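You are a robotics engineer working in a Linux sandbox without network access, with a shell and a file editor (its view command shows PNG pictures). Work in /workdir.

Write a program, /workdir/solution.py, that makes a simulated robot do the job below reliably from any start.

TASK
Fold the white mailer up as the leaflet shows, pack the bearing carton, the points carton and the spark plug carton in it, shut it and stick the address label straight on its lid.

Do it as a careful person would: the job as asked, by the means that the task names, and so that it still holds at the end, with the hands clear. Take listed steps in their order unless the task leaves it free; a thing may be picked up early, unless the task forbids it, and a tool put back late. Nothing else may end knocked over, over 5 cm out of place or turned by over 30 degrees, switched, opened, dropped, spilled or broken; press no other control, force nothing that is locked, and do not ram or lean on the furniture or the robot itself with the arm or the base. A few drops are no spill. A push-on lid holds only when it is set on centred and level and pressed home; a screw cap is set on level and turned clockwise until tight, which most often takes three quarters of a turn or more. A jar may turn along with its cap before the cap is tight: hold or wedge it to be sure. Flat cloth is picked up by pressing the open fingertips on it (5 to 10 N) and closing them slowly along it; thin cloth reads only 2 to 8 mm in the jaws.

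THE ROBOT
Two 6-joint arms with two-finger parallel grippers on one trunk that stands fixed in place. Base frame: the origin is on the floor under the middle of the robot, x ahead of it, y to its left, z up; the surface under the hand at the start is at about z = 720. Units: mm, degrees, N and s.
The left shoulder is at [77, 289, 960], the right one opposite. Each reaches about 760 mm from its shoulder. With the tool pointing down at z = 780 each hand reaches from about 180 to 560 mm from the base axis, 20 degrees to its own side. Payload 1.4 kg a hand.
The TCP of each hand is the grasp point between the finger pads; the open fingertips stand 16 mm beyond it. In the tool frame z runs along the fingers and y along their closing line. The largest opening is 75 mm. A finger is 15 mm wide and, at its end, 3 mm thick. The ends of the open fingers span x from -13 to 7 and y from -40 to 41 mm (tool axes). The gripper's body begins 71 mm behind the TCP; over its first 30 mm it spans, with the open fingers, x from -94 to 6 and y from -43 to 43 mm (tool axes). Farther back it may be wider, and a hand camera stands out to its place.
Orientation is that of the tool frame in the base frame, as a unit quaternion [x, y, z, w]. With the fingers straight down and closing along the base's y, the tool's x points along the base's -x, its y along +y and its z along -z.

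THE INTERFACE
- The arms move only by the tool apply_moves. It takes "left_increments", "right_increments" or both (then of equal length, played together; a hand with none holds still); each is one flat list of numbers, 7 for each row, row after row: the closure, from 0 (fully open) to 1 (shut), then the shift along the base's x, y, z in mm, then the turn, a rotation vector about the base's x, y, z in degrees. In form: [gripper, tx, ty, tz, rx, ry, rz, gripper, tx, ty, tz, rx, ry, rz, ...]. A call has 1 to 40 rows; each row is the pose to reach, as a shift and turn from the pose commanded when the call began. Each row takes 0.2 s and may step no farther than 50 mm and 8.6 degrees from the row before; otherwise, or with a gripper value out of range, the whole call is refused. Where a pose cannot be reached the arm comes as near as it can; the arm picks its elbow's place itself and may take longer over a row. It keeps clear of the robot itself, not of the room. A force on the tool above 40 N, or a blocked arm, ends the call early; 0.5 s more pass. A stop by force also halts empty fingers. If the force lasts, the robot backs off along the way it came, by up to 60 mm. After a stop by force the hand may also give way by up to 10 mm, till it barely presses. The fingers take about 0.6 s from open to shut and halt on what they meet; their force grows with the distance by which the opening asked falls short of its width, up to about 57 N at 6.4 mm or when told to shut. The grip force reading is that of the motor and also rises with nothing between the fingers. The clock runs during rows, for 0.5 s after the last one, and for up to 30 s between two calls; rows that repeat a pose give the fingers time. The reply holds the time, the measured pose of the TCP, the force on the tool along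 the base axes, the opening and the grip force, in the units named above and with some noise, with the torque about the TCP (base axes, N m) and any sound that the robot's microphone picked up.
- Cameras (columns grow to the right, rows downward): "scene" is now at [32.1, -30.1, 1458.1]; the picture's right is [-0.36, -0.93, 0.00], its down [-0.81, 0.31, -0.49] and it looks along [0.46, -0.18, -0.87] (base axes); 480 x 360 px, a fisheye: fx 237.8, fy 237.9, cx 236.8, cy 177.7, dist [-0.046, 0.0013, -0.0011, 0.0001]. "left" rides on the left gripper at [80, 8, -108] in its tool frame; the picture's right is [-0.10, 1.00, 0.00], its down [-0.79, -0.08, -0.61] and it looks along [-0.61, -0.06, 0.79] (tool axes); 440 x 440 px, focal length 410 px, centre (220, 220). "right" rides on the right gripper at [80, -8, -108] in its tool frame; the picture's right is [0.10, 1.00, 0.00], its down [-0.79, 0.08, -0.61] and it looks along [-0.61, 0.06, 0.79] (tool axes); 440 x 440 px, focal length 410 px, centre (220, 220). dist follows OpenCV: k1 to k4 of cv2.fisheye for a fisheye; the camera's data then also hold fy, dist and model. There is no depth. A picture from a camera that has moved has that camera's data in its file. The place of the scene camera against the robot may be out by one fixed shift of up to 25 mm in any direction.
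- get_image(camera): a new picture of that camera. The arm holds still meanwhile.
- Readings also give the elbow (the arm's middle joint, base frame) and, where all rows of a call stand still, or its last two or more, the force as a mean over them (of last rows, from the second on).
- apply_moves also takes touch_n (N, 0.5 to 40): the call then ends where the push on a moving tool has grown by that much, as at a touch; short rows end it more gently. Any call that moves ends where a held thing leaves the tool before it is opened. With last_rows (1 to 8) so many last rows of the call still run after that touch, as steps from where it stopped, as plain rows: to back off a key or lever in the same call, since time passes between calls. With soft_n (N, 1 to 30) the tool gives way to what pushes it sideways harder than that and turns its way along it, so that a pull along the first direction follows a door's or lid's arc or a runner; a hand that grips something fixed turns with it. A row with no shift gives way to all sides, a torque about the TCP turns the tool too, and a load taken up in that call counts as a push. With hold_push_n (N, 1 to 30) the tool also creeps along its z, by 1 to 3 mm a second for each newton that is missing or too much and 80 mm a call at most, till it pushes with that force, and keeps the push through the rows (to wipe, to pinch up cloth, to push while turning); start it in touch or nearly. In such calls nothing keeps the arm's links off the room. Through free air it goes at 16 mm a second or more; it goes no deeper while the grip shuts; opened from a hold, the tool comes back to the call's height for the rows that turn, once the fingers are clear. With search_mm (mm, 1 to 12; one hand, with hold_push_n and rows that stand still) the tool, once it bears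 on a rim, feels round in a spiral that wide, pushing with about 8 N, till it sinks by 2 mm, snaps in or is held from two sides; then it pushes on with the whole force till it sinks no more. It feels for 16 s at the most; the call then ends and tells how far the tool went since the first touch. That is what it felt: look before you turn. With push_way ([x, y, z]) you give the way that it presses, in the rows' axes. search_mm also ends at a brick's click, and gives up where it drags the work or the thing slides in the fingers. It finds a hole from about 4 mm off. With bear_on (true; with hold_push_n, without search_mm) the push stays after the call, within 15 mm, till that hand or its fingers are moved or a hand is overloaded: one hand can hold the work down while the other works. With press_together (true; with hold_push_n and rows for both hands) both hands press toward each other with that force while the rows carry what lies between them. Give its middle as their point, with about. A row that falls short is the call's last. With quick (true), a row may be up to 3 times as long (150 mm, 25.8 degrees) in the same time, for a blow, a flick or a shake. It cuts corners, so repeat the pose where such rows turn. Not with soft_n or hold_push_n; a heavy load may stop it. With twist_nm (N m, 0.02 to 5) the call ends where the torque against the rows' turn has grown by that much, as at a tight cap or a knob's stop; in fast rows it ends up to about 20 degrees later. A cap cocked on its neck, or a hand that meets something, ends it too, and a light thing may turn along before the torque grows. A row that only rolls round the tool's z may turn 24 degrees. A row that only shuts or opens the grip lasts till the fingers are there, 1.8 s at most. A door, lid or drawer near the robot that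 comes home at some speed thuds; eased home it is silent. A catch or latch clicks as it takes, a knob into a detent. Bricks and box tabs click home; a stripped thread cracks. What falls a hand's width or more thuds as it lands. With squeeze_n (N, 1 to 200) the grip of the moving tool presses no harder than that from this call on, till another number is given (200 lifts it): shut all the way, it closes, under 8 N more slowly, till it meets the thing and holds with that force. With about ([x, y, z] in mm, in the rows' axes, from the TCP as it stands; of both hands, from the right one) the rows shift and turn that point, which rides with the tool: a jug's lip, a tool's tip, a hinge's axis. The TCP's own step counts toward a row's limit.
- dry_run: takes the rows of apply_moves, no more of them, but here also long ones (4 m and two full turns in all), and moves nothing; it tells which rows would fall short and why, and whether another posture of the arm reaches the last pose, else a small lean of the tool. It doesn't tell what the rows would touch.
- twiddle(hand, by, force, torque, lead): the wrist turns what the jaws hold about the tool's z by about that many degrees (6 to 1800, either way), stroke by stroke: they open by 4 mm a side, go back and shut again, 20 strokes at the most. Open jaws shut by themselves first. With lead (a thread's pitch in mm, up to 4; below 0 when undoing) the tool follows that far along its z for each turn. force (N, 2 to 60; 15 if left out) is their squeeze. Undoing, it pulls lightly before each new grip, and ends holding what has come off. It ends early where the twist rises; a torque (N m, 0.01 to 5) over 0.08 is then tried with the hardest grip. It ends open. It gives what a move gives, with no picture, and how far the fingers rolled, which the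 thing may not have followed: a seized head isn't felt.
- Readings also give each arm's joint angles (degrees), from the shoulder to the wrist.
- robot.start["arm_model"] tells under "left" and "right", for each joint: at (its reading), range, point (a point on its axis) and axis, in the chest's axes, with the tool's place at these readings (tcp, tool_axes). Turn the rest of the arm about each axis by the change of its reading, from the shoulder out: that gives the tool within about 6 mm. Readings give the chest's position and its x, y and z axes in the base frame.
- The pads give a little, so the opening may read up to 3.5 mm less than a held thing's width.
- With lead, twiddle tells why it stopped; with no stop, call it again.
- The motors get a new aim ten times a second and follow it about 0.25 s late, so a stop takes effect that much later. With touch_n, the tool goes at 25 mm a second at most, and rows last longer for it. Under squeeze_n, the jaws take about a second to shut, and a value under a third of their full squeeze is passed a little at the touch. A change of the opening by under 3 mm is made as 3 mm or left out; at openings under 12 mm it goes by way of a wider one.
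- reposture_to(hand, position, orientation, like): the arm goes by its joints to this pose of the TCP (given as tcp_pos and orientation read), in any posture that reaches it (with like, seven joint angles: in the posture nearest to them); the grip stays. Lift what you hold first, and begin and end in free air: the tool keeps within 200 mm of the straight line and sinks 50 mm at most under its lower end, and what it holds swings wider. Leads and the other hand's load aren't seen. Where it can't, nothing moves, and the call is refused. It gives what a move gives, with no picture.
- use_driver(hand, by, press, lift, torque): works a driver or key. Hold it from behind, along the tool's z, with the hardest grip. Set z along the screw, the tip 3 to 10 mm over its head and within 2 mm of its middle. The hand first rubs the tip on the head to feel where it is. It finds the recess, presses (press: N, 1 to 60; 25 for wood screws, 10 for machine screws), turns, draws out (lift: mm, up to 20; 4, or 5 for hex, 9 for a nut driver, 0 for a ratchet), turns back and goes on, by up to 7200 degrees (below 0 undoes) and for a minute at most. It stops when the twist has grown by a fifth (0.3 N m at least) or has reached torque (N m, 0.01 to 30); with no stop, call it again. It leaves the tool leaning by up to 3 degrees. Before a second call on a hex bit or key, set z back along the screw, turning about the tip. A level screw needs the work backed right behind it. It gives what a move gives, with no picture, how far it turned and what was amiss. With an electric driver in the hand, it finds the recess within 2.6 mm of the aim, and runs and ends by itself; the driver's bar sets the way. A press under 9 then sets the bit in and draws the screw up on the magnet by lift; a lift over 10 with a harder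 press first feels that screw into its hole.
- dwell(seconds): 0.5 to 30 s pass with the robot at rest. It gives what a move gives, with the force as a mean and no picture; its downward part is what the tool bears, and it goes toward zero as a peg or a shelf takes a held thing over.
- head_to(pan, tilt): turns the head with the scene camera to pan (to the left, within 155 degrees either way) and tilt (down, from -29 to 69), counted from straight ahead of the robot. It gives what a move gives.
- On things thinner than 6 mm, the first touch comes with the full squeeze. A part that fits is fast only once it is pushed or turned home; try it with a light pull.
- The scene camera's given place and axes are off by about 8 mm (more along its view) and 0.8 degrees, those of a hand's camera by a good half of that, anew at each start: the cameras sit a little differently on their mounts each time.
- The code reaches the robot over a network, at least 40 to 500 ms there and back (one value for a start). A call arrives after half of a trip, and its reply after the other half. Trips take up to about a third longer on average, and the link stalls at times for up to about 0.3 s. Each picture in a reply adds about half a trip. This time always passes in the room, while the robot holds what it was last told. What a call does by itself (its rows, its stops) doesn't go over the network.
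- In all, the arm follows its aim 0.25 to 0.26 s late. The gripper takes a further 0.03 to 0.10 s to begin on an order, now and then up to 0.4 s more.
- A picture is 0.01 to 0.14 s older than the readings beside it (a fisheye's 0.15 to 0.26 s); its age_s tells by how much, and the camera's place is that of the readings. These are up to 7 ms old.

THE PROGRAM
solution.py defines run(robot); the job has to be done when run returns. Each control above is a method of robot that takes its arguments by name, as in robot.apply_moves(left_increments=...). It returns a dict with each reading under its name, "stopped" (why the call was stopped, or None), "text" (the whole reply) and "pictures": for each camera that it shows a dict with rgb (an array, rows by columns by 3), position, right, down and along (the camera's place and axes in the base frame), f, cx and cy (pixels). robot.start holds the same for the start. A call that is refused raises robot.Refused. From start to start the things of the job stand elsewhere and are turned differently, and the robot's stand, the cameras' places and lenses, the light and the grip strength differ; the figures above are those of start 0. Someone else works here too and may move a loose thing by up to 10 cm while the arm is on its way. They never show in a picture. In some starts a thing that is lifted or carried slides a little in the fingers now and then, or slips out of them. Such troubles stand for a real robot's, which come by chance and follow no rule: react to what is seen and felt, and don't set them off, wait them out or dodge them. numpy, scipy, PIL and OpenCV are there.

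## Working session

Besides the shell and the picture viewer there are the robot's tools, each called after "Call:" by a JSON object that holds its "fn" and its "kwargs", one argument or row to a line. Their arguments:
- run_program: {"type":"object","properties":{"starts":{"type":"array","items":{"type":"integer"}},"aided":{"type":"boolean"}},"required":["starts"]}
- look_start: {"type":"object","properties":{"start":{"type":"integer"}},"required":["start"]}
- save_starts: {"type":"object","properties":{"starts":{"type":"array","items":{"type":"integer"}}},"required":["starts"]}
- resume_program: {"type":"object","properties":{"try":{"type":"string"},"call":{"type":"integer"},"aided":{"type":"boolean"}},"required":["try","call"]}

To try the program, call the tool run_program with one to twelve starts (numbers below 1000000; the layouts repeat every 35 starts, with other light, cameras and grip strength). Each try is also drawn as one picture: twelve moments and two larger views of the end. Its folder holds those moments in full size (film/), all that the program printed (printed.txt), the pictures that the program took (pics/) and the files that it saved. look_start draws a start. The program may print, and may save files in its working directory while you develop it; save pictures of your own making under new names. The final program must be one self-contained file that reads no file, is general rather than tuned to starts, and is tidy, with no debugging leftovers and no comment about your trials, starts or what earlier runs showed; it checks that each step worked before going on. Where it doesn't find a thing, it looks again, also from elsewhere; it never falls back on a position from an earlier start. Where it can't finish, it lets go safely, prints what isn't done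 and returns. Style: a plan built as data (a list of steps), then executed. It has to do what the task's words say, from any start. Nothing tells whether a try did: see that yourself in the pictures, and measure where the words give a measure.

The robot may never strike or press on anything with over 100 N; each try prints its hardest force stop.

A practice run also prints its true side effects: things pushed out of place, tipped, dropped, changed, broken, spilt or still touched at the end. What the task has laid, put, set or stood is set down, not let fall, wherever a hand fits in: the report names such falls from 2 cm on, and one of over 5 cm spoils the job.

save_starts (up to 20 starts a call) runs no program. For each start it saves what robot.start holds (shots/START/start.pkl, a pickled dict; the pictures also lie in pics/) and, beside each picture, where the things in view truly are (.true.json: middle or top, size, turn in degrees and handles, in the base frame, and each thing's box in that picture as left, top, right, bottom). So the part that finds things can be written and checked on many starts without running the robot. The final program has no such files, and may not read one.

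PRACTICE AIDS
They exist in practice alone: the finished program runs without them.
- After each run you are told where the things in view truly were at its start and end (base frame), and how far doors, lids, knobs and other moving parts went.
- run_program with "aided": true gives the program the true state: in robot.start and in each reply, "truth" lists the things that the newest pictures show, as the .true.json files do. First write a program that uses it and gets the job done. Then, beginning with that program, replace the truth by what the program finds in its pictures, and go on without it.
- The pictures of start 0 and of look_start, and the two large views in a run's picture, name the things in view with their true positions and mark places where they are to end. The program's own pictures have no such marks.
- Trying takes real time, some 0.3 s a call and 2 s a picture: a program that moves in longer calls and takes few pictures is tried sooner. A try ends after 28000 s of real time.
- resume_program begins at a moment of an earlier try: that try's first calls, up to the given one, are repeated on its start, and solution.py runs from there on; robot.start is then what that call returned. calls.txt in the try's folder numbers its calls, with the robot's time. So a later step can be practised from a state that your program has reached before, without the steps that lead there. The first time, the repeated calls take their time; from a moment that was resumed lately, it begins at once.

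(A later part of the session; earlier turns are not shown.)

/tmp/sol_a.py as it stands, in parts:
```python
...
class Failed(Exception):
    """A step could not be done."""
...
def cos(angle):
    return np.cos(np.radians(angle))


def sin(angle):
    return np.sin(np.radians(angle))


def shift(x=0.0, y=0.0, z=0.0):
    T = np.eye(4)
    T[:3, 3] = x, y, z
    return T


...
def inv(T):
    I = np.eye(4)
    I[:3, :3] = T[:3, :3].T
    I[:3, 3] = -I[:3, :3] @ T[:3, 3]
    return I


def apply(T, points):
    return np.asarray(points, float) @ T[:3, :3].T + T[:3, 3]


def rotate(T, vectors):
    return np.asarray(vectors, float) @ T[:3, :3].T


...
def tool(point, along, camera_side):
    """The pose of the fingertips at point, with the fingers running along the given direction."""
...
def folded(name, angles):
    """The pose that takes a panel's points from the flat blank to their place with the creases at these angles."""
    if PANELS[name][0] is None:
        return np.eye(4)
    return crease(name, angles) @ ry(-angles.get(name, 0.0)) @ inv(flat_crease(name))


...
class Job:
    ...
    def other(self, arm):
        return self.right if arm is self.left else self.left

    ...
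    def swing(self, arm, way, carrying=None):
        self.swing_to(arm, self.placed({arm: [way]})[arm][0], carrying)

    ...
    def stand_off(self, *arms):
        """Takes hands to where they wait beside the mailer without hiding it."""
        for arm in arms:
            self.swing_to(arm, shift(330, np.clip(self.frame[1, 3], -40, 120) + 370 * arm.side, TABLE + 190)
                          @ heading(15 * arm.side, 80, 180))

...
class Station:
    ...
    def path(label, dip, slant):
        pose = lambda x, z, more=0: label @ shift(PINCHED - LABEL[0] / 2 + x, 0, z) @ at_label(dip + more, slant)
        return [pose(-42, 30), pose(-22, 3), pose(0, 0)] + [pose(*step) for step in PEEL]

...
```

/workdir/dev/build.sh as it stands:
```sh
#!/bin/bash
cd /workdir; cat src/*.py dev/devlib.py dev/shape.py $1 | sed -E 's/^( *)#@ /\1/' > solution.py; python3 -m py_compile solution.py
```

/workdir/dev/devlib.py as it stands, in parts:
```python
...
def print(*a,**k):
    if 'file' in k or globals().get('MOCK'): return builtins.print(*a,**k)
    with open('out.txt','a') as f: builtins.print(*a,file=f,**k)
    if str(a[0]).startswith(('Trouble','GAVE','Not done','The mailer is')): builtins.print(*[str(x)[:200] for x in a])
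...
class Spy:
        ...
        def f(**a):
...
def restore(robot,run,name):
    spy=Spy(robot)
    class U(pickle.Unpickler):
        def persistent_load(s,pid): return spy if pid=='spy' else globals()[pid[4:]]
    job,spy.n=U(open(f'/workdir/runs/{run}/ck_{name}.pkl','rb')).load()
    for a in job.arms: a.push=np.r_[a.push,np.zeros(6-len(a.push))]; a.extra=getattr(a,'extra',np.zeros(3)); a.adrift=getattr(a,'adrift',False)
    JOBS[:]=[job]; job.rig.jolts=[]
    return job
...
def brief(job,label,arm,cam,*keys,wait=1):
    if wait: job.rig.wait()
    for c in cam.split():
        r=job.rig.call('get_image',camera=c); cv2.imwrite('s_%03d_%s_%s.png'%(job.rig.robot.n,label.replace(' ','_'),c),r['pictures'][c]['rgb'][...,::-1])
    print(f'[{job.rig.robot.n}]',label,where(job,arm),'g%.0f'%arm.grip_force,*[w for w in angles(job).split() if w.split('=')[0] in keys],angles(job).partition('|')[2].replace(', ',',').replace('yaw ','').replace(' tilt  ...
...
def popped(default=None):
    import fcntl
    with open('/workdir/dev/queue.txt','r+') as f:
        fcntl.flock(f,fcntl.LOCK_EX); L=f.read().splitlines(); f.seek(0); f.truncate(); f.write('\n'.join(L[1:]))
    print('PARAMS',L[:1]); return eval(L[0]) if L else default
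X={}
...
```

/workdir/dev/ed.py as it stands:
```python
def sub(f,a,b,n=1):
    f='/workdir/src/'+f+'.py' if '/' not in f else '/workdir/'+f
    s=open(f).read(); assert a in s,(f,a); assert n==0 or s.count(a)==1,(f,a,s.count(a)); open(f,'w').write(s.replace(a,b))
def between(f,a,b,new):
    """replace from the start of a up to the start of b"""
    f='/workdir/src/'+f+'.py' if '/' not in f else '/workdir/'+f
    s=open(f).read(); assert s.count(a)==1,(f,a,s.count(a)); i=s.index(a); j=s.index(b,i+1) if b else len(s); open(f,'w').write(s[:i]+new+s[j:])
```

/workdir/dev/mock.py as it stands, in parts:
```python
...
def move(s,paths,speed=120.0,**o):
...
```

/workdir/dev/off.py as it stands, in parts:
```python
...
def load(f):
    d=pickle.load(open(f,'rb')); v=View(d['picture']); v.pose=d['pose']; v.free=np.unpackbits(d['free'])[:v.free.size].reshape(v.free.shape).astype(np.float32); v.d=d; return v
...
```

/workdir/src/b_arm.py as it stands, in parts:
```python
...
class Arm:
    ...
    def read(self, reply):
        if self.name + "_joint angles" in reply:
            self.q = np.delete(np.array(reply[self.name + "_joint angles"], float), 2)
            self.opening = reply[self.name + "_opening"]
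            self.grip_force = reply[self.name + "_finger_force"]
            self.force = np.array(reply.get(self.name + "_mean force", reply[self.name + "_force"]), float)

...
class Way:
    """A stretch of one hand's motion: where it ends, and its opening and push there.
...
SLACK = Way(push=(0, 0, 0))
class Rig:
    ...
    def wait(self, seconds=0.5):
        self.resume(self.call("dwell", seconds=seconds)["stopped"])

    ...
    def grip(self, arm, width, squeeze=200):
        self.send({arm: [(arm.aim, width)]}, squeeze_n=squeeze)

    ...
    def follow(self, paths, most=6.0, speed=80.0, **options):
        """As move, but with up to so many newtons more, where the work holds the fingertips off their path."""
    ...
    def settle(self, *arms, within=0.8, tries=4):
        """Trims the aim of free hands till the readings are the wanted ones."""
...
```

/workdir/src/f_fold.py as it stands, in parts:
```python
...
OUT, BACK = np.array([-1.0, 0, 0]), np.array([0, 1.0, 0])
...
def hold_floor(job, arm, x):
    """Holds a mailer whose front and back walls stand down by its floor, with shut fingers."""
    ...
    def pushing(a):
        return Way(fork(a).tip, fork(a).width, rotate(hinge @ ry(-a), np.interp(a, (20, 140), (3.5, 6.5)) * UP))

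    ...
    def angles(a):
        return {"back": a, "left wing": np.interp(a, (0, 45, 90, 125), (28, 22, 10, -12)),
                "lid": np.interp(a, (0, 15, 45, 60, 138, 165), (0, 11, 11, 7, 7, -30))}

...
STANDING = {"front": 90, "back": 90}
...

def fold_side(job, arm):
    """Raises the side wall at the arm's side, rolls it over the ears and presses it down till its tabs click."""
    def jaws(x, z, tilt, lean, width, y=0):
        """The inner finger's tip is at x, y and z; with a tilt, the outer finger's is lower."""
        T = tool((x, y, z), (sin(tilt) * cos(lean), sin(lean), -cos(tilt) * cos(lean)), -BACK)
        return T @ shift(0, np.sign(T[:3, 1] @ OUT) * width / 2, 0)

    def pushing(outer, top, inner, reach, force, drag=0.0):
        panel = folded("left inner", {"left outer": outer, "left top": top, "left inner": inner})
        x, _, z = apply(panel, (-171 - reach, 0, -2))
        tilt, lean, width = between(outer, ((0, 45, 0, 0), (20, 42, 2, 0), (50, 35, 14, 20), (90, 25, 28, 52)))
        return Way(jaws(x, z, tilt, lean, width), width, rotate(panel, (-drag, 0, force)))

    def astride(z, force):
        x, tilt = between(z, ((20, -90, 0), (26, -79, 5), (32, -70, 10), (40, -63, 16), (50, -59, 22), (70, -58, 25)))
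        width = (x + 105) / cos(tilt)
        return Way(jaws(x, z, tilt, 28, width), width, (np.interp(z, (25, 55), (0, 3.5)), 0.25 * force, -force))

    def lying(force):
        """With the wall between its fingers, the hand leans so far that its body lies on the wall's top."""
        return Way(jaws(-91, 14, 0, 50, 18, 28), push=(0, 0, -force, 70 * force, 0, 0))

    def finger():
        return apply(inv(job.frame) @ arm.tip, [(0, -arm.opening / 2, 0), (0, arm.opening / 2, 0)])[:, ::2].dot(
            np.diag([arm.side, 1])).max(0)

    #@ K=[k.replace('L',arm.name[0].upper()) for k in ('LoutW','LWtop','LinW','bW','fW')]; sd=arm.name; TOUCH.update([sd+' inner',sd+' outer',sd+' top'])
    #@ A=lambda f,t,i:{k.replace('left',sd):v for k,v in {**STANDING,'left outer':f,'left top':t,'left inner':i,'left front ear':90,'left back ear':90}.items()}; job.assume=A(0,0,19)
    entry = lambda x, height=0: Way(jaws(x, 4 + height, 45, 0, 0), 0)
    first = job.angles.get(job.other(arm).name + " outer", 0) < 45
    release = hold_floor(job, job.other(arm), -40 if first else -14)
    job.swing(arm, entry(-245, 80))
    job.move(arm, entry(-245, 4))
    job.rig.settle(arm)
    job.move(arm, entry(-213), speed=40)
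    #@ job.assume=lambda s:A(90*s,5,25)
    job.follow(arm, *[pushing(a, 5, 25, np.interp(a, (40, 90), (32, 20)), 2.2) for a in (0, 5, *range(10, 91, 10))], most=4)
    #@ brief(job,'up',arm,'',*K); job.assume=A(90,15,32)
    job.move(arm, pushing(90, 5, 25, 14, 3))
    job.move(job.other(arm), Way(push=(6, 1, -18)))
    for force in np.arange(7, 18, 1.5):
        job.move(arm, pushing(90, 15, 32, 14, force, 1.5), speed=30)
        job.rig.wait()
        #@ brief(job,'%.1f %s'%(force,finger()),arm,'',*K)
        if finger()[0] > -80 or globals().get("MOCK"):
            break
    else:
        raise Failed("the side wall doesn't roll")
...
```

```bash
cd /workdir && ls runs/098_start2/s_*leant* && python3 - <<'E'
import cv2,glob,numpy as np
fs=sorted(glob.glob('runs/098_start2/s_*leant*'))[-2:]+sorted(glob.glob('runs/098_start2/s_*failed*'))[::2]
ims=[cv2.imread(f) for f in fs]; ims=[cv2.resize(i if i.shape[0]==440 else i[100:280,180:360],(440,440),interpolation=cv2.INTER_CUBIC) for i in ims]
cv2.imwrite('v/a.png',np.vstack([np.hstack(ims[:2]),np.hstack(ims[2:][::-1])]))
E
```

```text
runs/098_start2/s_708_leant_left.png
runs/098_start2/s_709_leant_scene.png
runs/098_start2/s_936_leant_right.png
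runs/098_start2/s_937_leant_scene.png
```

View /workdir/v/a.png

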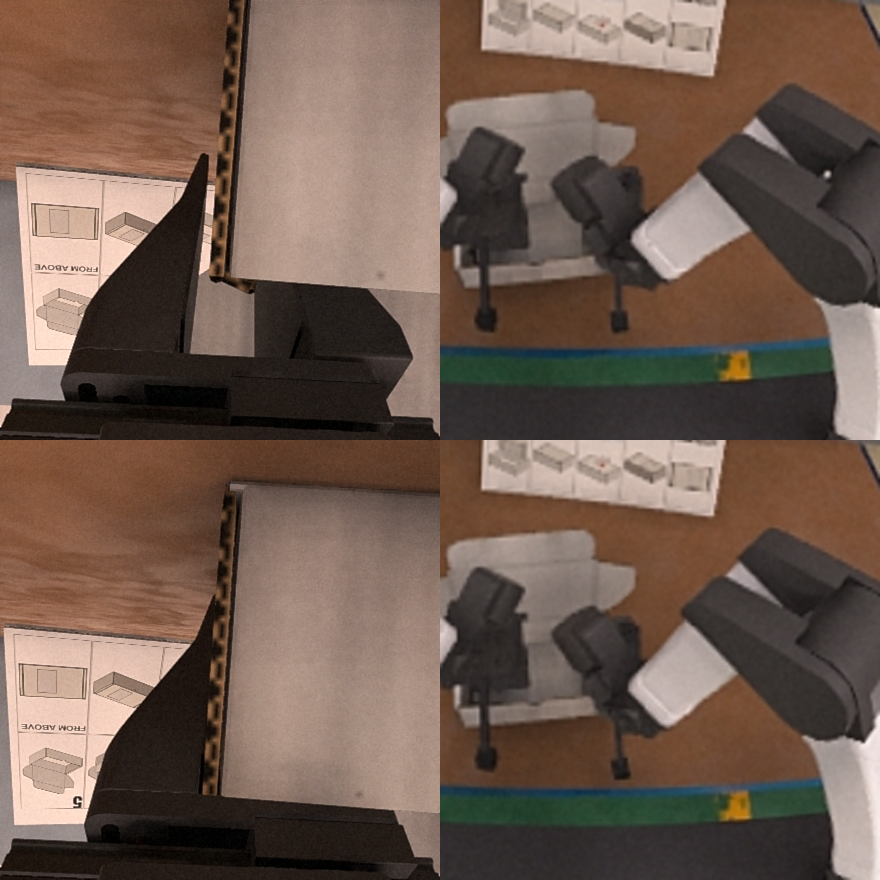

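```bash
cd /workdir/dev && python3 - <<'E'
from ed import *
between('f_fold','def fold_side(job, arm):','    def pushing(outer, top','''def side_jaws(x, z, tilt, lean, width, y=0, push=None):
    """Jaws across the side wall. The inner finger's tip is at x, y and z; with a tilt, the outer finger's is lower."""
    T = tool((x, y, z), (sin(tilt) * cos(lean), sin(lean), -cos(tilt) * cos(lean)), -BACK)
    return Way(T @ shift(0, np.sign(T[:3, 1] @ OUT) * width / 2, 0), width, push)


def roll_side(job, arm):
    """Raises the side wall and rolls it over the ears, till it lies between the fingers."""
''')
s=open('../src/f_fold.py').read()
i=s.index('    def pushing(outer, top')
s=s[:i]+'''    def pushing(outer, top, inner, reach, force, drag=0.0):
        panel = folded("left inner", {"left outer": outer, "left top": top, "left inner": inner})
        x, _, z = apply(panel, (-171 - reach, 0, -2))
        return side_jaws(x, z, *between(outer, ((0, 45, 0, 0), (20, 42, 2, 0), (50, 35, 14, 20), (90, 25, 28, 52))),
                         push=rotate(panel, (-drag, 0, force)))

    def astride(z, force):
        x, tilt = between(z, ((20, -90, 0), (26, -79, 5), (32, -70, 10), (40, -63, 16), (50, -59, 22), (70, -58, 25)))
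        return side_jaws(x, z, tilt, 28, (x + 105) / cos(tilt), push=(np.interp(z, (25, 55), (0, 3.5)), 0.25 * force, -force))

    def finger():
        return apply(inv(job.frame) @ arm.tip, [(0, -arm.opening / 2, 0), (0, arm.opening / 2, 0)])[:, ::2].dot(
            np.diag([arm.side, 1])).max(0)

    #@ K=[k.replace('L',arm.name[0].upper()) for k in ('LoutW','LWtop','LinW','bW','fW')]; sd=arm.name; TOUCH.update([sd+' inner',sd+' outer',sd+' top'])
    #@ A=lambda f,t,i:{k.replace('left',sd):v for k,v in {**STANDING,'left outer':f,'left top':t,'left inner':i,'left front ear':90,'left back ear':90}.items()}; job.assume=A(0,0,19)
    job.swing(arm, side_jaws(-245, 84, 45, 0, 0))
    job.move(arm, side_jaws(-245, 8, 45, 0, 0))
    job.rig.settle(arm)
    job.move(arm, side_jaws(-213, 4, 45, 0, 0), speed=40)
    #@ job.assume=lambda s:A(90*s,5,25)
    job.follow(arm, *[pushing(a, 5, 25, np.interp(a, (40, 90), (32, 20)), 2.2) for a in (0, 5, *range(10, 91, 10))], most=4)
    #@ brief(job,'up',arm,'',*K); job.assume=A(90,15,32)
    job.move(arm, pushing(90, 5, 25, 14, 3))
    job.move(job.other(arm), Way(push=(6, 1, -18)))
    for force in np.arange(7, 18, 1.5):
        job.move(arm, pushing(90, 15, 32, 14, force, 1.5), speed=30)
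        job.rig.wait()
        #@ brief(job,'%.1f %s'%(force,finger()),arm,'',*K,wait=0)
        #@ if globals().get("MOCK"): break
        if finger()[0] > -80:
            break
    else:
        raise Failed("the side wall doesn't roll")
    force, z = 5.0, 78.0
    #@ job.assume=None
    for _ in range(25):
        job.move(arm, astride(z - 7, force), speed=40)
        job.rig.wait()
        sunk, z = z - finger()[1], finger()[1]
        force = np.clip(force + (6 - sunk) / 5, 3, 14)
        #@ brief(job,'%.1f %s'%(force,finger()),arm,'',*K,wait=0)
        #@ if globals().get('MOCK') and _>6: break
        if z < 28:
            break
    job.move(job.other(arm), Way(push=(1, 1, -17)))
    #@ job.assume=A(90,80,100)


def seat_side(job, arm):
    """Closes the rolled wall up, so that its tabs stand over their slots, and presses it down till they click.

    For that the hand leans so far that its body lies on the wall's top.
    """
    def close_up():
        for squeeze in (12, 20, 30):
            job.rig.grip(arm, 0, squeeze)
            job.rig.wait()
            #@ brief(job,'seat close %d'%squeeze,arm,'',*K,wait=0)
            if arm.opening < 11:
                break

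    #@ K=[k.replace('L',arm.name[0].upper()) for k in ('LoutW','LWtop','LinW','bW','fW')]
    job.move(arm, side_jaws(-93, 28, 0, 28, 13, push=(0, 0, 0)), speed=30, squeeze_n=12)
    close_up()
    for squeeze in X.get('light',(4, 8, 2)):
        job.rig.grip(arm, 20)
        job.move(arm, side_jaws(-90, 30, 0, 48, 20, 30, (0, 0, 0)), speed=40)
        job.rig.settle(arm, within=1.5, tries=2)
        #@ brief(job,'leant',arm,'',*K,wait=0)
        close_up()
        job.rig.grip(arm, 0, squeeze)
        for force in (10, 16, 21, 25):
            job.move(arm, Way(side_jaws(-95, 17, 0, 48, 10, 30).tip, push=(0, 0, -force, 70 * force, 0, 0)), speed=40)
            job.rig.wait()
            #@ brief(job,'seat press %d'%force,arm,'',*K,wait=0)
            if "click" in job.rig.heard and force > 10:
                job.move(arm, SLACK)
                return
        job.move(arm, SLACK)
    raise Failed("the side wall's tabs don't click")


def fold_side(job, arm):
    first = job.angles.get(job.other(arm).name + " outer", 0) < 45
    release = hold_floor(job, job.other(arm), -40 if first else -14)
    job.rig.heard = ""
    roll_side(job, arm)
    seat_side(job, arm)
    job.rig.grip(arm, 30)
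    job.move(arm, side_jaws(-85, 32, 0, 48, 30, 30), side_jaws(-85, 110, 0, 40, 30))
    job.angles.update({arm.name + " outer": 90, arm.name + " top": 80, arm.name + " inner": 100})
    #@ job.assume=None
    release()
    job.stand_off(*job.arms)
'''
open('../src/f_fold.py','w').write(s)
E
cat > seat.py <<'E'
def run(robot):
    import glob
    t=robot.start['t']
    for d in glob.glob('/workdir/runs/098_start*'):
        T={int(l.split()[0]):float(l.split()[1]) for l in open(d+'/calls.txt') if l[0].isdigit()}
        L=np.loadtxt(d+'/log.txt'); q=np.r_[[np.delete(robot.start[s+'_joint angles'],2) for s in ('left','right')]]
        err=np.abs(L[0::2,7:13]-q[0]).max(1)+np.abs(L[1::2,7:13]-q[1]).max(1)
        if err.min()<0.5 and min(abs(v-t) for v in T.values())<0.3: break
    k=len(err)-1-np.argmin(err[::-1]); n=min(T,key=lambda n:abs(T[n]-t)); out=open(d+'/out.txt').read()
    name=[s for s,c in re.findall(r'CHECKPOINT (\S+) call (\d+)',out) if int(c)<n][-1]
    job=restore(robot,os.path.basename(d),name); arm=job.left if name=='s9' else job.right
    v=sorted(f for f in glob.glob(d+'/v_*scene.pkl') if int(f.split('_')[-2])<n)[-1]; job.frame=pickle.load(open(v,'rb'))['frame']
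    for a,row in zip(job.arms,L[2*k:2*k+2]):
        a.read(robot.start); a.aim=row[1:7].copy(); a.goal=a.q.copy(); a.push=np.zeros(6); a.lead=np.zeros(6); a.width=a.opening if a is arm else 0
    X.update(popped({})); print('FROM',d,n,arm.name,X); job.rig.heard=''
    try: seat_side(job,arm)
    except Failed as e: print('Trouble',e)
    job.rig.grip(arm,30); job.move(arm, side_jaws(-85, 32, 0, 48, 30, 30), side_jaws(-85, 110, 0, 40, 30))
    brief(job,'more',arm,'scene',*[k.replace('L',arm.name[0].upper()) for k in ('LoutW','LWtop','LinW','bW','fW')])
E
cd ..; : > dev/queue.txt; dev/build.sh dev/seat.py; V=2 python3 -u dev/mock.py 2 10 10 2>&1 | grep -E "seat|FAIL|Error" | cut -c1-200
```

```text
    fold_side1930/seat_side1905: [l left front ear:f1@-1 4] [l left back ear:f1@-1 4] [l left top:f1@32 1] [l left outer:f1@27 1]
    fold_side1930/seat_side1915: [l left back ear:f2@14 -1] [l left top:f1@28 -1] [l left front ear:f2@43 0] [l left top:f2@32 -1] [l left back ear:f1@-0 -1] [l left inner:f2@20 -1] [l left front ear:
    fold_side1930/seat_side1915: [l left front ear:f1@52 -1] [l left back ear:f1@1 -1] [l left outer:f1@73 -1] [l left top:f2@48 -1]
    fold_side1930/seat_side1919: [l left front ear:f1@52 -1] [l left back ear:f1@1 -1] [l left outer:f1@73 -1] [l left top:f2@48 -1]
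```

Call:
{"fn": "resume_program", "kwargs": {
  "try": "098_start1",
  "call": 800,
  "aided": true
}}

```text
start 1: the program ran to its end; ended at 1500 s after 48 calls; force stops 0; side effects: pk mailer is still touched; picture: runs/099_start1/film.png
truly, at the start (base frame, mm): white mailer middle [404.0, 12.0, 721.0], turned 142.0 degrees; bearing carton middle [477.0, 356.0, 729.0], turned 154.0 degrees; white mailer inside top [401.0, 8.0, 723.0], turned 142.0 degrees; points carton middle [429.0, -454.0, 730.0], turned -176.0 degrees; spark plug carton middle [336.0, 278.0, 732.0], turned -42.0 degrees; address label middle [526.0, -297.0, 795.0], turned -55.0 degrees; white mailer right front ear middle [360.0, 162.0, 721.0], turned to -0.0 degrees (shut 90.0, open 0.0); white mailer right outer wall middle [298.0, 95.0, 721.0], turned to 0.0 degrees (shut 90.0, open 0.0); white mailer right wall top middle [272.0, 115.0, 721.0], turned to 0.0 degrees (shut 90.0, open 0.0); white mailer right inner wall middle [246.0, 136.0, 721.0], turned to 0.0 degrees (shut 90.0, open 0.0); white mailer front wall middle [460.0, 84.0, 721.0], turned to 0.0 degrees (shut 90.0, open 0.0); white mailer lid middle [291.0, -132.0, 721.0], turned to -0.0 degrees (shut 90.0, open 0.0); white mailer tuck flap middle [237.0, -200.0, 721.0], turned to -0.0 degrees (shut 90.0, open 0.0); white mailer right back ear middle [247.0, 19.0, 721.0], turned to 0.0 degrees (shut 90.0, open 0.0); white mailer left lid wing middle [380.0, -204.0, 721.0], turned to 0.0 degrees (shut 90.0, open 0.0); white mailer back wall middle [346.0, -61.0, 721.0], turned to -0.0 degrees (shut 90.0, open 0.0)
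truly, at the end (base frame, mm): white mailer middle [422.0, 49.0, 721.0], turned -90.0 degrees; bearing carton middle [438.0, 402.0, 729.0], turned 110.0 degrees; white mailer inside top [426.0, 49.0, 723.0], turned -90.0 degrees; spark plug carton middle [339.0, 442.0, 732.0], turned 40.0 degrees; white mailer left wall top middle [422.0, 150.0, 783.0], turned to 79.8 degrees (shut 90.0, open 0.0); white mailer front wall middle [359.0, 50.0, 752.0], turned to 87.7 degrees (shut 90.0, open 0.0); white mailer back wall middle [484.0, 49.0, 752.0], turned to 87.9 degrees (shut 90.0, open 0.0); white mailer right outer wall middle [421.0, -85.0, 722.0], turned to 0.1 degrees (shut 90.0, open 0.0); white mailer left inner wall middle [422.0, 146.0, 754.0], turned to 99.4 degrees (shut 90.0, open 0.0); white mailer left front ear middle [387.0, 150.0, 752.0], turned to 89.5 degrees (shut 90.0, open 0.0); white mailer left outer wall middle [422.0, 153.0, 752.0], turned to 89.6 degrees (shut 90.0, open 0.0); white mailer right front ear middle [358.0, -78.0, 751.0], turned to -1.1 degrees (shut 90.0, open 0.0); white mailer right back ear middle [492.0, -77.0, 750.0], turned to -17.0 degrees (shut 90.0, open 0.0); white mailer lid middle [487.0, 49.0, 842.0], turned to 0.4 degrees (shut 90.0, open 0.0); white mailer right lid wing middle [487.0, -65.0, 844.0], turned to 0.0 degrees (shut 90.0, open 0.0); white mailer right inner wall middle [421.0, -150.0, 731.0], turned to 19.6 degrees (shut 90.0, open 0.0)
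truly, parts that move: white mailer right front ear turns from 90 (shut) to 0 (open) degrees: -0 at the start, -9.7 to -0 on the way, -1.1 at the end; white mailer right outer wall turns from 90 (shut) to 0 (open) degrees: 0 at the start, -0.3 to 1.2 on the way, 0.1 at the end; white mailer right wall top turns from 90 (shut) to 0 (open) degrees: 0 at the start, -0.5 to 0.5 on the way, -0.5 at the end; white mailer right inner wall turns from 90 (shut) to 0 (open) degrees: 0 at the start, 0 to 41.5 on the way, 19.6 at the end; white mailer front wall turns from 90 (shut) to 0 (open) degrees: 0 at the start, 0 to 139.4 on the way, 87.7 at the end; white mailer lid turns from 90 (shut) to 0 (open) degrees: -0 at the start, -8.8 to 9 on the way, 0.4 at the end; white mailer tuck flap turns from 90 (shut) to 0 (open) degrees: -0 at the start, -0 to 0.1 on the way, 0.1 at the end; white mailer right back ear turns from 90 (shut) to 0 (open) degrees: 0 at the start, -34.5 to 0.1 on the way, -17 at the end
```

Call:
{"fn": "resume_program", "kwargs": {
  "try": "098_start4",
  "call": 715,
  "aided": true
}}

```text
start 4: the program ran to its end; ended at 1613 s after 43 calls; force stops 0; side effects: pk mailer is still touched; picture: runs/100_start4/film.png
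truly, at the start (base frame, mm): white mailer middle [485.0, -33.0, 721.0], turned 22.0 degrees; bearing carton middle [327.0, 421.0, 729.0], turned 79.0 degrees; white mailer inside top [483.0, -29.0, 723.0], turned 22.0 degrees; points carton middle [580.0, -206.0, 730.0], turned -93.0 degrees; spark plug carton middle [467.0, 396.0, 732.0], turned 123.0 degrees; address label middle [461.0, -349.0, 795.0], turned -94.0 degrees; white mailer left inner wall middle [298.0, -107.0, 721.0], turned to 0.0 degrees (shut 90.0, open 0.0); white mailer left wall top middle [329.0, -95.0, 721.0], turned to 0.0 degrees (shut 90.0, open 0.0); white mailer left outer wall middle [360.0, -82.0, 721.0], turned to 0.0 degrees (shut 90.0, open 0.0); white mailer left lid wing middle [310.0, 95.0, 721.0], turned to 0.0 degrees (shut 90.0, open 0.0); white mailer left front ear middle [400.0, -164.0, 721.0], turned to -0.0 degrees (shut 90.0, open 0.0); white mailer left back ear middle [333.0, 4.0, 721.0], turned to 0.0 degrees (shut 90.0, open 0.0); white mailer lid middle [417.0, 137.0, 721.0], turned to -0.0 degrees (shut 90.0, open 0.0); white mailer tuck flap middle [385.0, 217.0, 721.0], turned to -0.0 degrees (shut 90.0, open 0.0); white mailer back wall middle [451.0, 53.0, 721.0], turned to -0.0 degrees (shut 90.0, open 0.0); white mailer front wall middle [519.0, -118.0, 721.0], turned to 0.0 degrees (shut 90.0, open 0.0)
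truly, at the end (base frame, mm): white mailer middle [427.0, 25.0, 721.0], turned -95.0 degrees; bearing carton middle [327.0, 421.0, 729.0], turned 79.0 degrees; white mailer inside top [431.0, 25.0, 723.0], turned -95.0 degrees; points carton middle [347.0, -302.0, 730.0], turned -109.0 degrees; white mailer left wall top middle [435.0, 125.0, 783.0], turned to 79.5 degrees (shut 90.0, open 0.0); white mailer front wall middle [364.0, 30.0, 752.0], turned to 87.7 degrees (shut 90.0, open 0.0); white mailer left lid wing middle [501.0, 134.0, 844.0], turned to -0.3 degrees (shut 90.0, open 0.0); white mailer back wall middle [489.0, 20.0, 752.0], turned to 88.1 degrees (shut 90.0, open 0.0); white mailer left inner wall middle [435.0, 121.0, 754.0], turned to 99.7 degrees (shut 90.0, open 0.0); white mailer right outer wall middle [416.0, -108.0, 722.0], turned to 0.0 degrees (shut 90.0, open 0.0); white mailer left outer wall middle [435.0, 128.0, 752.0], turned to 89.6 degrees (shut 90.0, open 0.0); white mailer left front ear middle [400.0, 128.0, 752.0], turned to 89.5 degrees (shut 90.0, open 0.0); white mailer right front ear middle [351.0, -96.0, 751.0], turned to -7.0 degrees (shut 90.0, open 0.0); white mailer left back ear middle [470.0, 122.0, 752.0], turned to 89.5 degrees (shut 90.0, open 0.0); white mailer right back ear middle [485.0, -107.0, 750.0], turned to -13.4 degrees (shut 90.0, open 0.0); white mailer right wall top middle [413.0, -142.0, 722.0], turned to -0.4 degrees (shut 90.0, open 0.0)
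truly, parts that move: white mailer left inner wall turns from 90 (shut) to 0 (open) degrees: 0 at the start, 0 to 111.1 on the way, 99.7 at the end; white mailer left wall top turns from 90 (shut) to 0 (open) degrees: 0 at the start, -0.2 to 80 on the way, 79.5 at the end; white mailer left outer wall turns from 90 (shut) to 0 (open) degrees: 0 at the start, -0.1 to 90.7 on the way, 89.6 at the end; white mailer left lid wing turns from 90 (shut) to 0 (open) degrees: 0 at the start, -12.5 to 33.9 on the way, -0.3 at the end; white mailer left front ear turns from 90 (shut) to 0 (open) degrees: -0 at the start, -18.5 to 158.6 on the way, 89.5 at the end; white mailer left back ear turns from 90 (shut) to 0 (open) degrees: 0 at the start, -27.9 to 164.1 on the way, 89.5 at the end; white mailer lid turns from 90 (shut) to 0 (open) degrees: -0 at the start, -8.1 to 9.5 on the way, 1.1 at the end; white mailer tuck flap turns from 90 (shut) to 0 (open) degrees: -0 at the start, -0 to 0.2 on the way, 0.2 at the end
```

Call:
{"fn": "resume_program", "kwargs": {
  "try": "098_start2",
  "call": 923,
  "aided": true
}}

```text
start 2: the program ran to its end; ended at 1748 s after 29 calls; force stops 0; side effects: pk mailer is still touched; picture: runs/101_start2/film.png
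truly, at the start (base frame, mm): white mailer middle [520.0, 16.0, 721.0], turned -158.0 degrees; bearing carton middle [528.0, 416.0, 729.0], turned 172.0 degrees; white mailer inside top [522.0, 12.0, 723.0], turned -158.0 degrees; points carton middle [355.0, -384.0, 730.0], turned 43.0 degrees; spark plug carton middle [374.0, 336.0, 732.0], turned 151.0 degrees; address label middle [490.0, -400.0, 795.0], turned -59.0 degrees; white mailer right back ear middle [436.0, -116.0, 721.0], turned to 0.0 degrees (shut 90.0, open 0.0); white mailer right inner wall middle [334.0, -59.0, 721.0], turned to 0.0 degrees (shut 90.0, open 0.0); white mailer right wall top middle [365.0, -46.0, 721.0], turned to 0.0 degrees (shut 90.0, open 0.0); white mailer right lid wing middle [482.0, -197.0, 721.0], turned to 0.0 degrees (shut 90.0, open 0.0); white mailer right outer wall middle [396.0, -34.0, 721.0], turned to 0.0 degrees (shut 90.0, open 0.0); white mailer right front ear middle [369.0, 53.0, 721.0], turned to -0.0 degrees (shut 90.0, open 0.0); white mailer back wall middle [555.0, -70.0, 721.0], turned to -0.0 degrees (shut 90.0, open 0.0); white mailer lid middle [588.0, -153.0, 721.0], turned to -0.0 degrees (shut 90.0, open 0.0); label feeder middle [522.0, -380.0, 757.0], turned -59.0 degrees; white mailer tuck flap middle [621.0, -234.0, 721.0], turned to -0.0 degrees (shut 90.0, open 0.0)
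truly, at the end (base frame, mm): white mailer middle [392.0, 47.0, 721.0], turned -89.0 degrees; white mailer inside top [396.0, 47.0, 723.0], turned -89.0 degrees; points carton middle [355.0, -384.0, 730.0], turned 43.0 degrees; spark plug carton middle [407.0, 374.0, 732.0], turned -161.0 degrees; white mailer front wall middle [330.0, 46.0, 752.0], turned to 89.6 degrees (shut 90.0, open 0.0); white mailer right wall top middle [395.0, -53.0, 783.0], turned to 80.4 degrees (shut 90.0, open 0.0); white mailer back wall middle [454.0, 49.0, 752.0], turned to 89.4 degrees (shut 90.0, open 0.0); white mailer right lid wing middle [457.0, -66.0, 844.0], turned to 0.0 degrees (shut 90.0, open 0.0); white mailer left inner wall middle [390.0, 143.0, 754.0], turned to 99.4 degrees (shut 90.0, open 0.0); white mailer left outer wall middle [390.0, 151.0, 752.0], turned to 89.6 degrees (shut 90.0, open 0.0); white mailer left front ear middle [355.0, 146.0, 751.0], turned to 89.6 degrees (shut 90.0, open 0.0); white mailer right inner wall middle [394.0, -49.0, 754.0], turned to 98.9 degrees (shut 90.0, open 0.0); white mailer right outer wall middle [395.0, -56.0, 752.0], turned to 89.6 degrees (shut 90.0, open 0.0); white mailer left back ear middle [424.0, 148.0, 751.0], turned to 89.5 degrees (shut 90.0, open 0.0); white mailer left wall top middle [390.0, 147.0, 783.0], turned to 79.8 degrees (shut 90.0, open 0.0); white mailer right front ear middle [360.0, -54.0, 751.0], turned to 89.5 degrees (shut 90.0, open 0.0)
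truly, parts that move: white mailer right back ear turns from 90 (shut) to 0 (open) degrees: 0 at the start, -27.8 to 160 on the way, 89.5 at the end; white mailer right inner wall turns from 90 (shut) to 0 (open) degrees: 0 at the start, 0 to 111.2 on the way, 98.9 at the end; white mailer right wall top turns from 90 (shut) to 0 (open) degrees: 0 at the start, -0.4 to 98 on the way, 80.4 at the end; white mailer right lid wing turns from 90 (shut) to 0 (open) degrees: 0 at the start, 0 to 0 on the way, 0 at the end; white mailer right outer wall turns from 90 (shut) to 0 (open) degrees: 0 at the start, 0 to 90.7 on the way, 89.6 at the end; white mailer right front ear turns from 90 (shut) to 0 (open) degrees: -0 at the start, -3.7 to 166.4 on the way, 89.5 at the end; white mailer back wall turns from 90 (shut) to 0 (open) degrees: -0 at the start, -1.1 to 147.8 on the way, 89.4 at the end; white mailer lid turns from 90 (shut) to 0 (open) degrees: -0 at the start, -7.5 to 9.5 on the way, 0.5 at the end
```

Call:
{"fn": "resume_program", "kwargs": {
  "try": "098_start15",
  "call": 898,
  "aided": true
}}

```text
start 15: the program ran to its end; ended at 1666 s after 25 calls; force stops 0; side effects: pk mailer is still touched; picture: runs/102_start15/film.png
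truly, at the start (base frame, mm): white mailer middle [412.0, 12.0, 721.0], turned -93.0 degrees; bearing carton middle [687.0, 134.0, 729.0], turned 5.0 degrees; white mailer inside top [416.0, 12.0, 723.0], turned -93.0 degrees; points carton middle [349.0, -274.0, 730.0], turned 176.0 degrees; spark plug carton middle [585.0, 192.0, 732.0], turned 161.0 degrees; address label middle [531.0, -385.0, 795.0], turned -126.0 degrees; white mailer right front ear middle [315.0, -110.0, 721.0], turned to -0.0 degrees (shut 90.0, open 0.0); white mailer right wall top middle [403.0, -156.0, 721.0], turned to 0.0 degrees (shut 90.0, open 0.0); white mailer right inner wall middle [401.0, -189.0, 721.0], turned to 0.0 degrees (shut 90.0, open 0.0); white mailer right outer wall middle [405.0, -122.0, 721.0], turned to 0.0 degrees (shut 90.0, open 0.0); white mailer front wall middle [321.0, 17.0, 721.0], turned to 0.0 degrees (shut 90.0, open 0.0); white mailer right back ear middle [496.0, -120.0, 721.0], turned to 0.0 degrees (shut 90.0, open 0.0); white mailer left inner wall middle [423.0, 213.0, 721.0], turned to 0.0 degrees (shut 90.0, open 0.0); white mailer back wall middle [504.0, 7.0, 721.0], turned to -0.0 degrees (shut 90.0, open 0.0); white mailer left wall top middle [422.0, 179.0, 721.0], turned to 0.0 degrees (shut 90.0, open 0.0); white mailer left front ear middle [329.0, 144.0, 721.0], turned to -0.0 degrees (shut 90.0, open 0.0)
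truly, at the end (base frame, mm): white mailer middle [390.0, 10.0, 721.0], turned -90.0 degrees; white mailer inside top [394.0, 10.0, 723.0], turned -90.0 degrees; address label middle [531.0, -385.0, 795.0], turned -126.0 degrees; white mailer front wall middle [329.0, 11.0, 752.0], turned to 90.1 degrees (shut 90.0, open 0.0); white mailer right wall top middle [390.0, -90.0, 783.0], turned to 89.7 degrees (shut 90.0, open 0.0); white mailer back wall middle [452.0, 10.0, 752.0], turned to 89.9 degrees (shut 90.0, open 0.0); white mailer right lid wing middle [452.0, -104.0, 844.0], turned to -0.8 degrees (shut 90.0, open 0.0); white mailer right outer wall middle [390.0, -93.0, 752.0], turned to 89.6 degrees (shut 90.0, open 0.0); white mailer lid middle [452.0, 10.0, 842.0], turned to 0.1 degrees (shut 90.0, open 0.0); white mailer tuck flap middle [452.0, 10.0, 929.0], turned to 0.2 degrees (shut 90.0, open 0.0); white mailer left lid wing middle [452.0, 125.0, 844.0], turned to -0.3 degrees (shut 90.0, open 0.0); label feeder middle [561.0, -408.0, 757.0], turned -126.0 degrees
truly, parts that move: white mailer right front ear turns from 90 (shut) to 0 (open) degrees: -0 at the start, -63.1 to 163.7 on the way, 89.6 at the end; white mailer right wall top turns from 90 (shut) to 0 (open) degrees: 0 at the start, -0.3 to 98.4 on the way, 89.7 at the end; white mailer right inner wall turns from 90 (shut) to 0 (open) degrees: 0 at the start, 0 to 111.4 on the way, 89.6 at the end; white mailer right outer wall turns from 90 (shut) to 0 (open) degrees: 0 at the start, -0.1 to 90.7 on the way, 89.6 at the end; white mailer front wall turns from 90 (shut) to 0 (open) degrees: 0 at the start, 0 to 156.3 on the way, 90.1 at the end; white mailer right back ear turns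 from 90 (shut) to 0 (open) degrees: 0 at the start, -46.1 to 166.6 on the way, 89.6 at the end; white mailer left inner wall turns from 90 (shut) to 0 (open) degrees: 0 at the start, 0 to 110.2 on the way, 99 at the end; white mailer back wall turns from 90 (shut) to 0 (open) degrees: -0 at the start, -1 to 152.4 on the way, 89.9 at the end
```

```bash
cd /workdir; for r in 099_start1 100_start4 101_start2 102_start15; do grep -v TEXT runs/$r/out.txt | sed -E 's/  +/ /g; s/[LR]outW=[0-9]+ //; s/,721\]/]/' | cut -c1-130; done
```

```text
PARAMS []
FROM /workdir/runs/098_start1 800 left {}
[733] seat close 12 l [-93.5 -3.1 25.1] F[-1.1 -1. -0. ] w20 g12 bW=89 fW=84 LinW=74 LWtop=90 [415,46] -87
[735] seat close 20 l [-94. -3.3 25. ] F[-1.7 -1. 0.1] w20 g18 bW=89 fW=84 LinW=77 LWtop=88 [415,46] -87
[737] seat close 30 l [-94.6 -2.7 25.5] F[-2.2 -1.3 0.8] w18 g29 bW=89 fW=84 LinW=88 LWtop=79 [415,46] -87
 [743] STOP stopped in row 1 (left hand): the held thing left the tool; the commanded pose is now the measured one
 stop dev ('l', array([-0.7, -1.2, -1.2, -2.8, 3. , -1. ]), array([34., 6.]), array([ 31., 31., 137., -31., 115., 24.])) ('r', arr
 [744] STOP stopped in row 1 (left hand): the held thing left the tool; the commanded pose is now the measured one
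 stop dev ('l', array([-0.2, -0.2, -0.2, -0.4, 0.5, -0.1]), array([5., 1.]), array([ 31., 31., 137., -31., 115., 24.])) ('r', arra
[746] leant l [-100.7 33.6 31.1] F[ 0.9 -1.8 -0.9] w20 g1 bW=89 fW=84 LinW=86 LWtop=81 [420,49] -90
[748] seat close 12 l [-100.9 35.3 32.8] F[ 0.2 -2.2 0. ] w16 g8 bW=89 fW=84 LinW=94 LWtop=76 [421,49] -90
[750] seat close 20 l [-104. 35.9 33. ] F[-0.4 -2.8 -0. ] w9 g30 bW=89 fW=83 LinW=111 LWtop=69 [421,49] -90
[753] seat press 10 l [-103.4 35.3 30.5] F[ -4.8 -12.3 26.4] w9 g31 bW=89 fW=83 LinW=111 LWtop=69 [421,49] -90
[755] seat press 16 l [-103.6 35. 27.4] F[ -4.8 -12. 29.6] w9 g31 bW=89 fW=83 LinW=110 LWtop=70 [421,49] -90
[757] seat press 21 l [-104.1 34. 26.2] F[ -4.9 -12.4 32.3] w9 g32 bW=89 fW=83 LinW=110 LWtop=70 [421,49] -90
[759] seat press 25 l [-104.1 34.5 26.2] F[ -4.2 -11.2 33.6] w9 g31 bW=89 fW=83 LinW=109 LWtop=71 [421,49] -90
[766] leant l [-100.1 29.3 29.5] F[ 1.3 -0.8 -0.2] w20 g0 bW=89 fW=83 LinW=107 LWtop=72 [421,49] -90
[768] seat close 12 l [-103.1 30.6 29.6] F[-0.8 0.4 0.1] w10 g10 bW=88 fW=84 LinW=106 LWtop=74 [421,49] -90
 [770] heard: click, click
[771] seat press 10 l [-102.5 35. 20.2] F[-1.6 -2.8 12.2] w10 g7 bW=88 fW=88 LinW=100 LWtop=80 [422,49] -90
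[773] seat press 16 l [-102.2 35.3 17.4] F[-2. -3. 15.8] w10 g8 bW=88 fW=88 LinW=100 LWtop=80 [422,49] -90
[778] more l [-101.3 2.1 110.3] F[-0.8 0.1 -1.1] w30 g0 bW=88 fW=88 LinW=99 LWtop=80 [422,49] -90
PARAMS []
FROM /workdir/runs/098_start4 715 left {}
[647] seat close 12 l [-98.2 -5.4 25.2] F[-0.7 -1.9 0.2] w12 g8 bW=88 fW=85 LinW=105 LWtop=70 [426,24] -94
[649] seat close 20 l [-100.3 -5.7 25.1] F[-0.8 -2.1 0.1] w9 g30 bW=88 fW=85 LinW=111 LWtop=70 [426,24] -94
[655] leant l [-99.1 28.4 29.2] F[ 0.8 -2.6 1.3] w20 g1 bW=88 fW=85 LinW=100 LWtop=65 [426,24] -94
[657] seat close 12 l [-104.4 29.2 29.1] F[-0.6 -3.7 1.9] w9 g31 bW=88 fW=85 LinW=111 LWtop=69 [426,25] -94
[660] seat press 10 l [-102.9 30.7 28.8] F[ -2.7 -12.8 23.6] w9 g30 bW=88 fW=85 LinW=111 LWtop=69 [426,25] -94
[662] seat press 16 l [-102. 31.6 28.6] F[ -2.3 -13.1 28.2] w9 g31 bW=88 fW=85 LinW=111 LWtop=69 [426,25] -94
[664] seat press 21 l [-101.6 29.8 24.7] F[ -1.9 -12.9 30.2] w9 g31 bW=88 fW=85 LinW=110 LWtop=70 [426,25] -94
[666] seat press 25 l [-101.4 29.8 24.3] F[ -1.5 -12.9 32.7] w9 g31 bW=88 fW=85 LinW=110 LWtop=70 [426,25] -94
[673] leant l [-99.5 28.4 29.4] F[-0.4 0.4 -1.5] w20 g0 bW=88 fW=85 LinW=109 LWtop=70 [427,25] -95
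[675] seat close 12 l [-101.4 28.1 29.1] F[-0.6 0.3 -0. ] w9 g12 bW=88 fW=85 LinW=110 LWtop=70 [427,25] -95
[678] seat press 10 l [-99.4 32.3 21. ] F[-1.4 -3.9 12.5] w9 g8 bW=88 fW=85 LinW=108 LWtop=72 [427,25] -95
[680] seat press 16 l [-99.5 33. 17.2] F[-1.1 -1.6 14. ] w9 g9 bW=88 fW=85 LinW=104 LWtop=76 [427,25] -95
 [681] heard: click, click
[682] seat press 21 l [-99.2 33.3 16.8] F[-0.6 -1.8 18.6] w9 g8 bW=88 fW=88 LinW=100 LWtop=80 [427,25] -95
[687] more l [-100.5 -0.9 110.1] F[-0.2 0.1 -1.3] w30 g0 bW=88 fW=88 LinW=100 LWtop=80 [427,25] -95
PARAMS []
FROM /workdir/runs/098_start2 923 right {}
[850] seat close 12 r [90.6 -0.7 24.8] F[ 0.8 -0.7 -0.5] w21 g13 bW=88 fW=90 RinW=65 RWtop=96 [392,48] -89
[852] seat close 20 r [90.4 -0.4 25.2] F[ 1.1 -0.5 -0.6] w21 g19 bW=88 fW=90 RinW=67 RWtop=95 [392,48] -89
[854] seat close 30 r [90.8 -0.3 25.4] F[ 2. -0.7 -0.1] w20 g27 bW=88 fW=90 RinW=71 RWtop=92 [392,48] -89
[860] leant r [96.3 29.3 29.6] F[-1.2 -2.1 0.9] w20 g1 bW=88 fW=90 RinW=82 RWtop=83 [392,47] -89
[862] seat close 12 r [96.4 29.9 30.1] F[ 0.3 -4.4 3.5] w16 g8 bW=88 fW=90 RinW=90 RWtop=79 [392,47] -89
[864] seat close 20 r [97.3 30.1 30.1] F[ 1.1 -5.4 5.2] w13 g16 bW=88 fW=90 RinW=101 RWtop=72 [392,47] -89
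[866] seat close 30 r [100.7 30.1 30. ] F[-0. -5.4 4.7] w9 g26 bW=88 fW=90 RinW=111 RWtop=69 [392,47] -89
 [868] heard: click, click
[869] seat press 10 r [96.4 35. 18.2] F[ 1. -2.6 10.5] w9 g5 bW=89 fW=90 RinW=100 RWtop=80 [392,47] -89
[871] seat press 16 r [95.3 36.3 19.2] F[-0. -1.6 15.6] w9 g5 bW=89 fW=90 RinW=100 RWtop=80 [392,47] -89
[876] more r [ 99.8 0.7 107.7] F[-0.3 0.2 -1.3] w30 g0 bW=89 fW=90 RinW=99 RWtop=80 [392,47] -89
PARAMS []
FROM /workdir/runs/098_start15 898 right {}
[833] seat close 12 r [94.2 -5.5 22.5] F[ 0.6 -1.2 -0.6] w23 g9 bW=90 fW=90 RinW=67 RWtop=94 [390,12] -90
[835] seat close 20 r [94.8 -5.7 22.4] F[ 1.6 -1.4 0.3] w22 g16 bW=90 fW=90 RinW=70 RWtop=92 [390,12] -90
[837] seat close 30 r [102. -4.8 23.2] F[ 1.1 -0.9 1.5] w9 g29 bW=90 fW=90 RinW=110 RWtop=70 [390,12] -90
[843] leant r [103.8 25.8 25.1] F[ 0.3 0.8 -1.4] w20 g0 bW=90 fW=90 RinW=109 RWtop=69 [390,12] -90
[845] seat close 12 r [103.4 25.2 24.5] F[-0.5 1.3 0.1] w9 g12 bW=90 fW=90 RinW=111 RWtop=69 [390,11] -90
 [847] heard: click, click
[848] seat press 10 r [101.6 28.6 16.7] F[ 3.1 -6. 18.7] w9 g7 bW=90 fW=90 RinW=98 RWtop=82 [390,11] -90
[850] seat press 16 r [100.1 29.3 16.6] F[ 2. -3.8 24.2] w9 g6 bW=90 fW=90 RinW=90 RWtop=91 [390,11] -90
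[855] more r [103.6 -7.6 104.6] F[ 0.5 0.4 -1. ] w30 g0 bW=90 fW=90 RinW=90 RWtop=90 [390,11] -90
```

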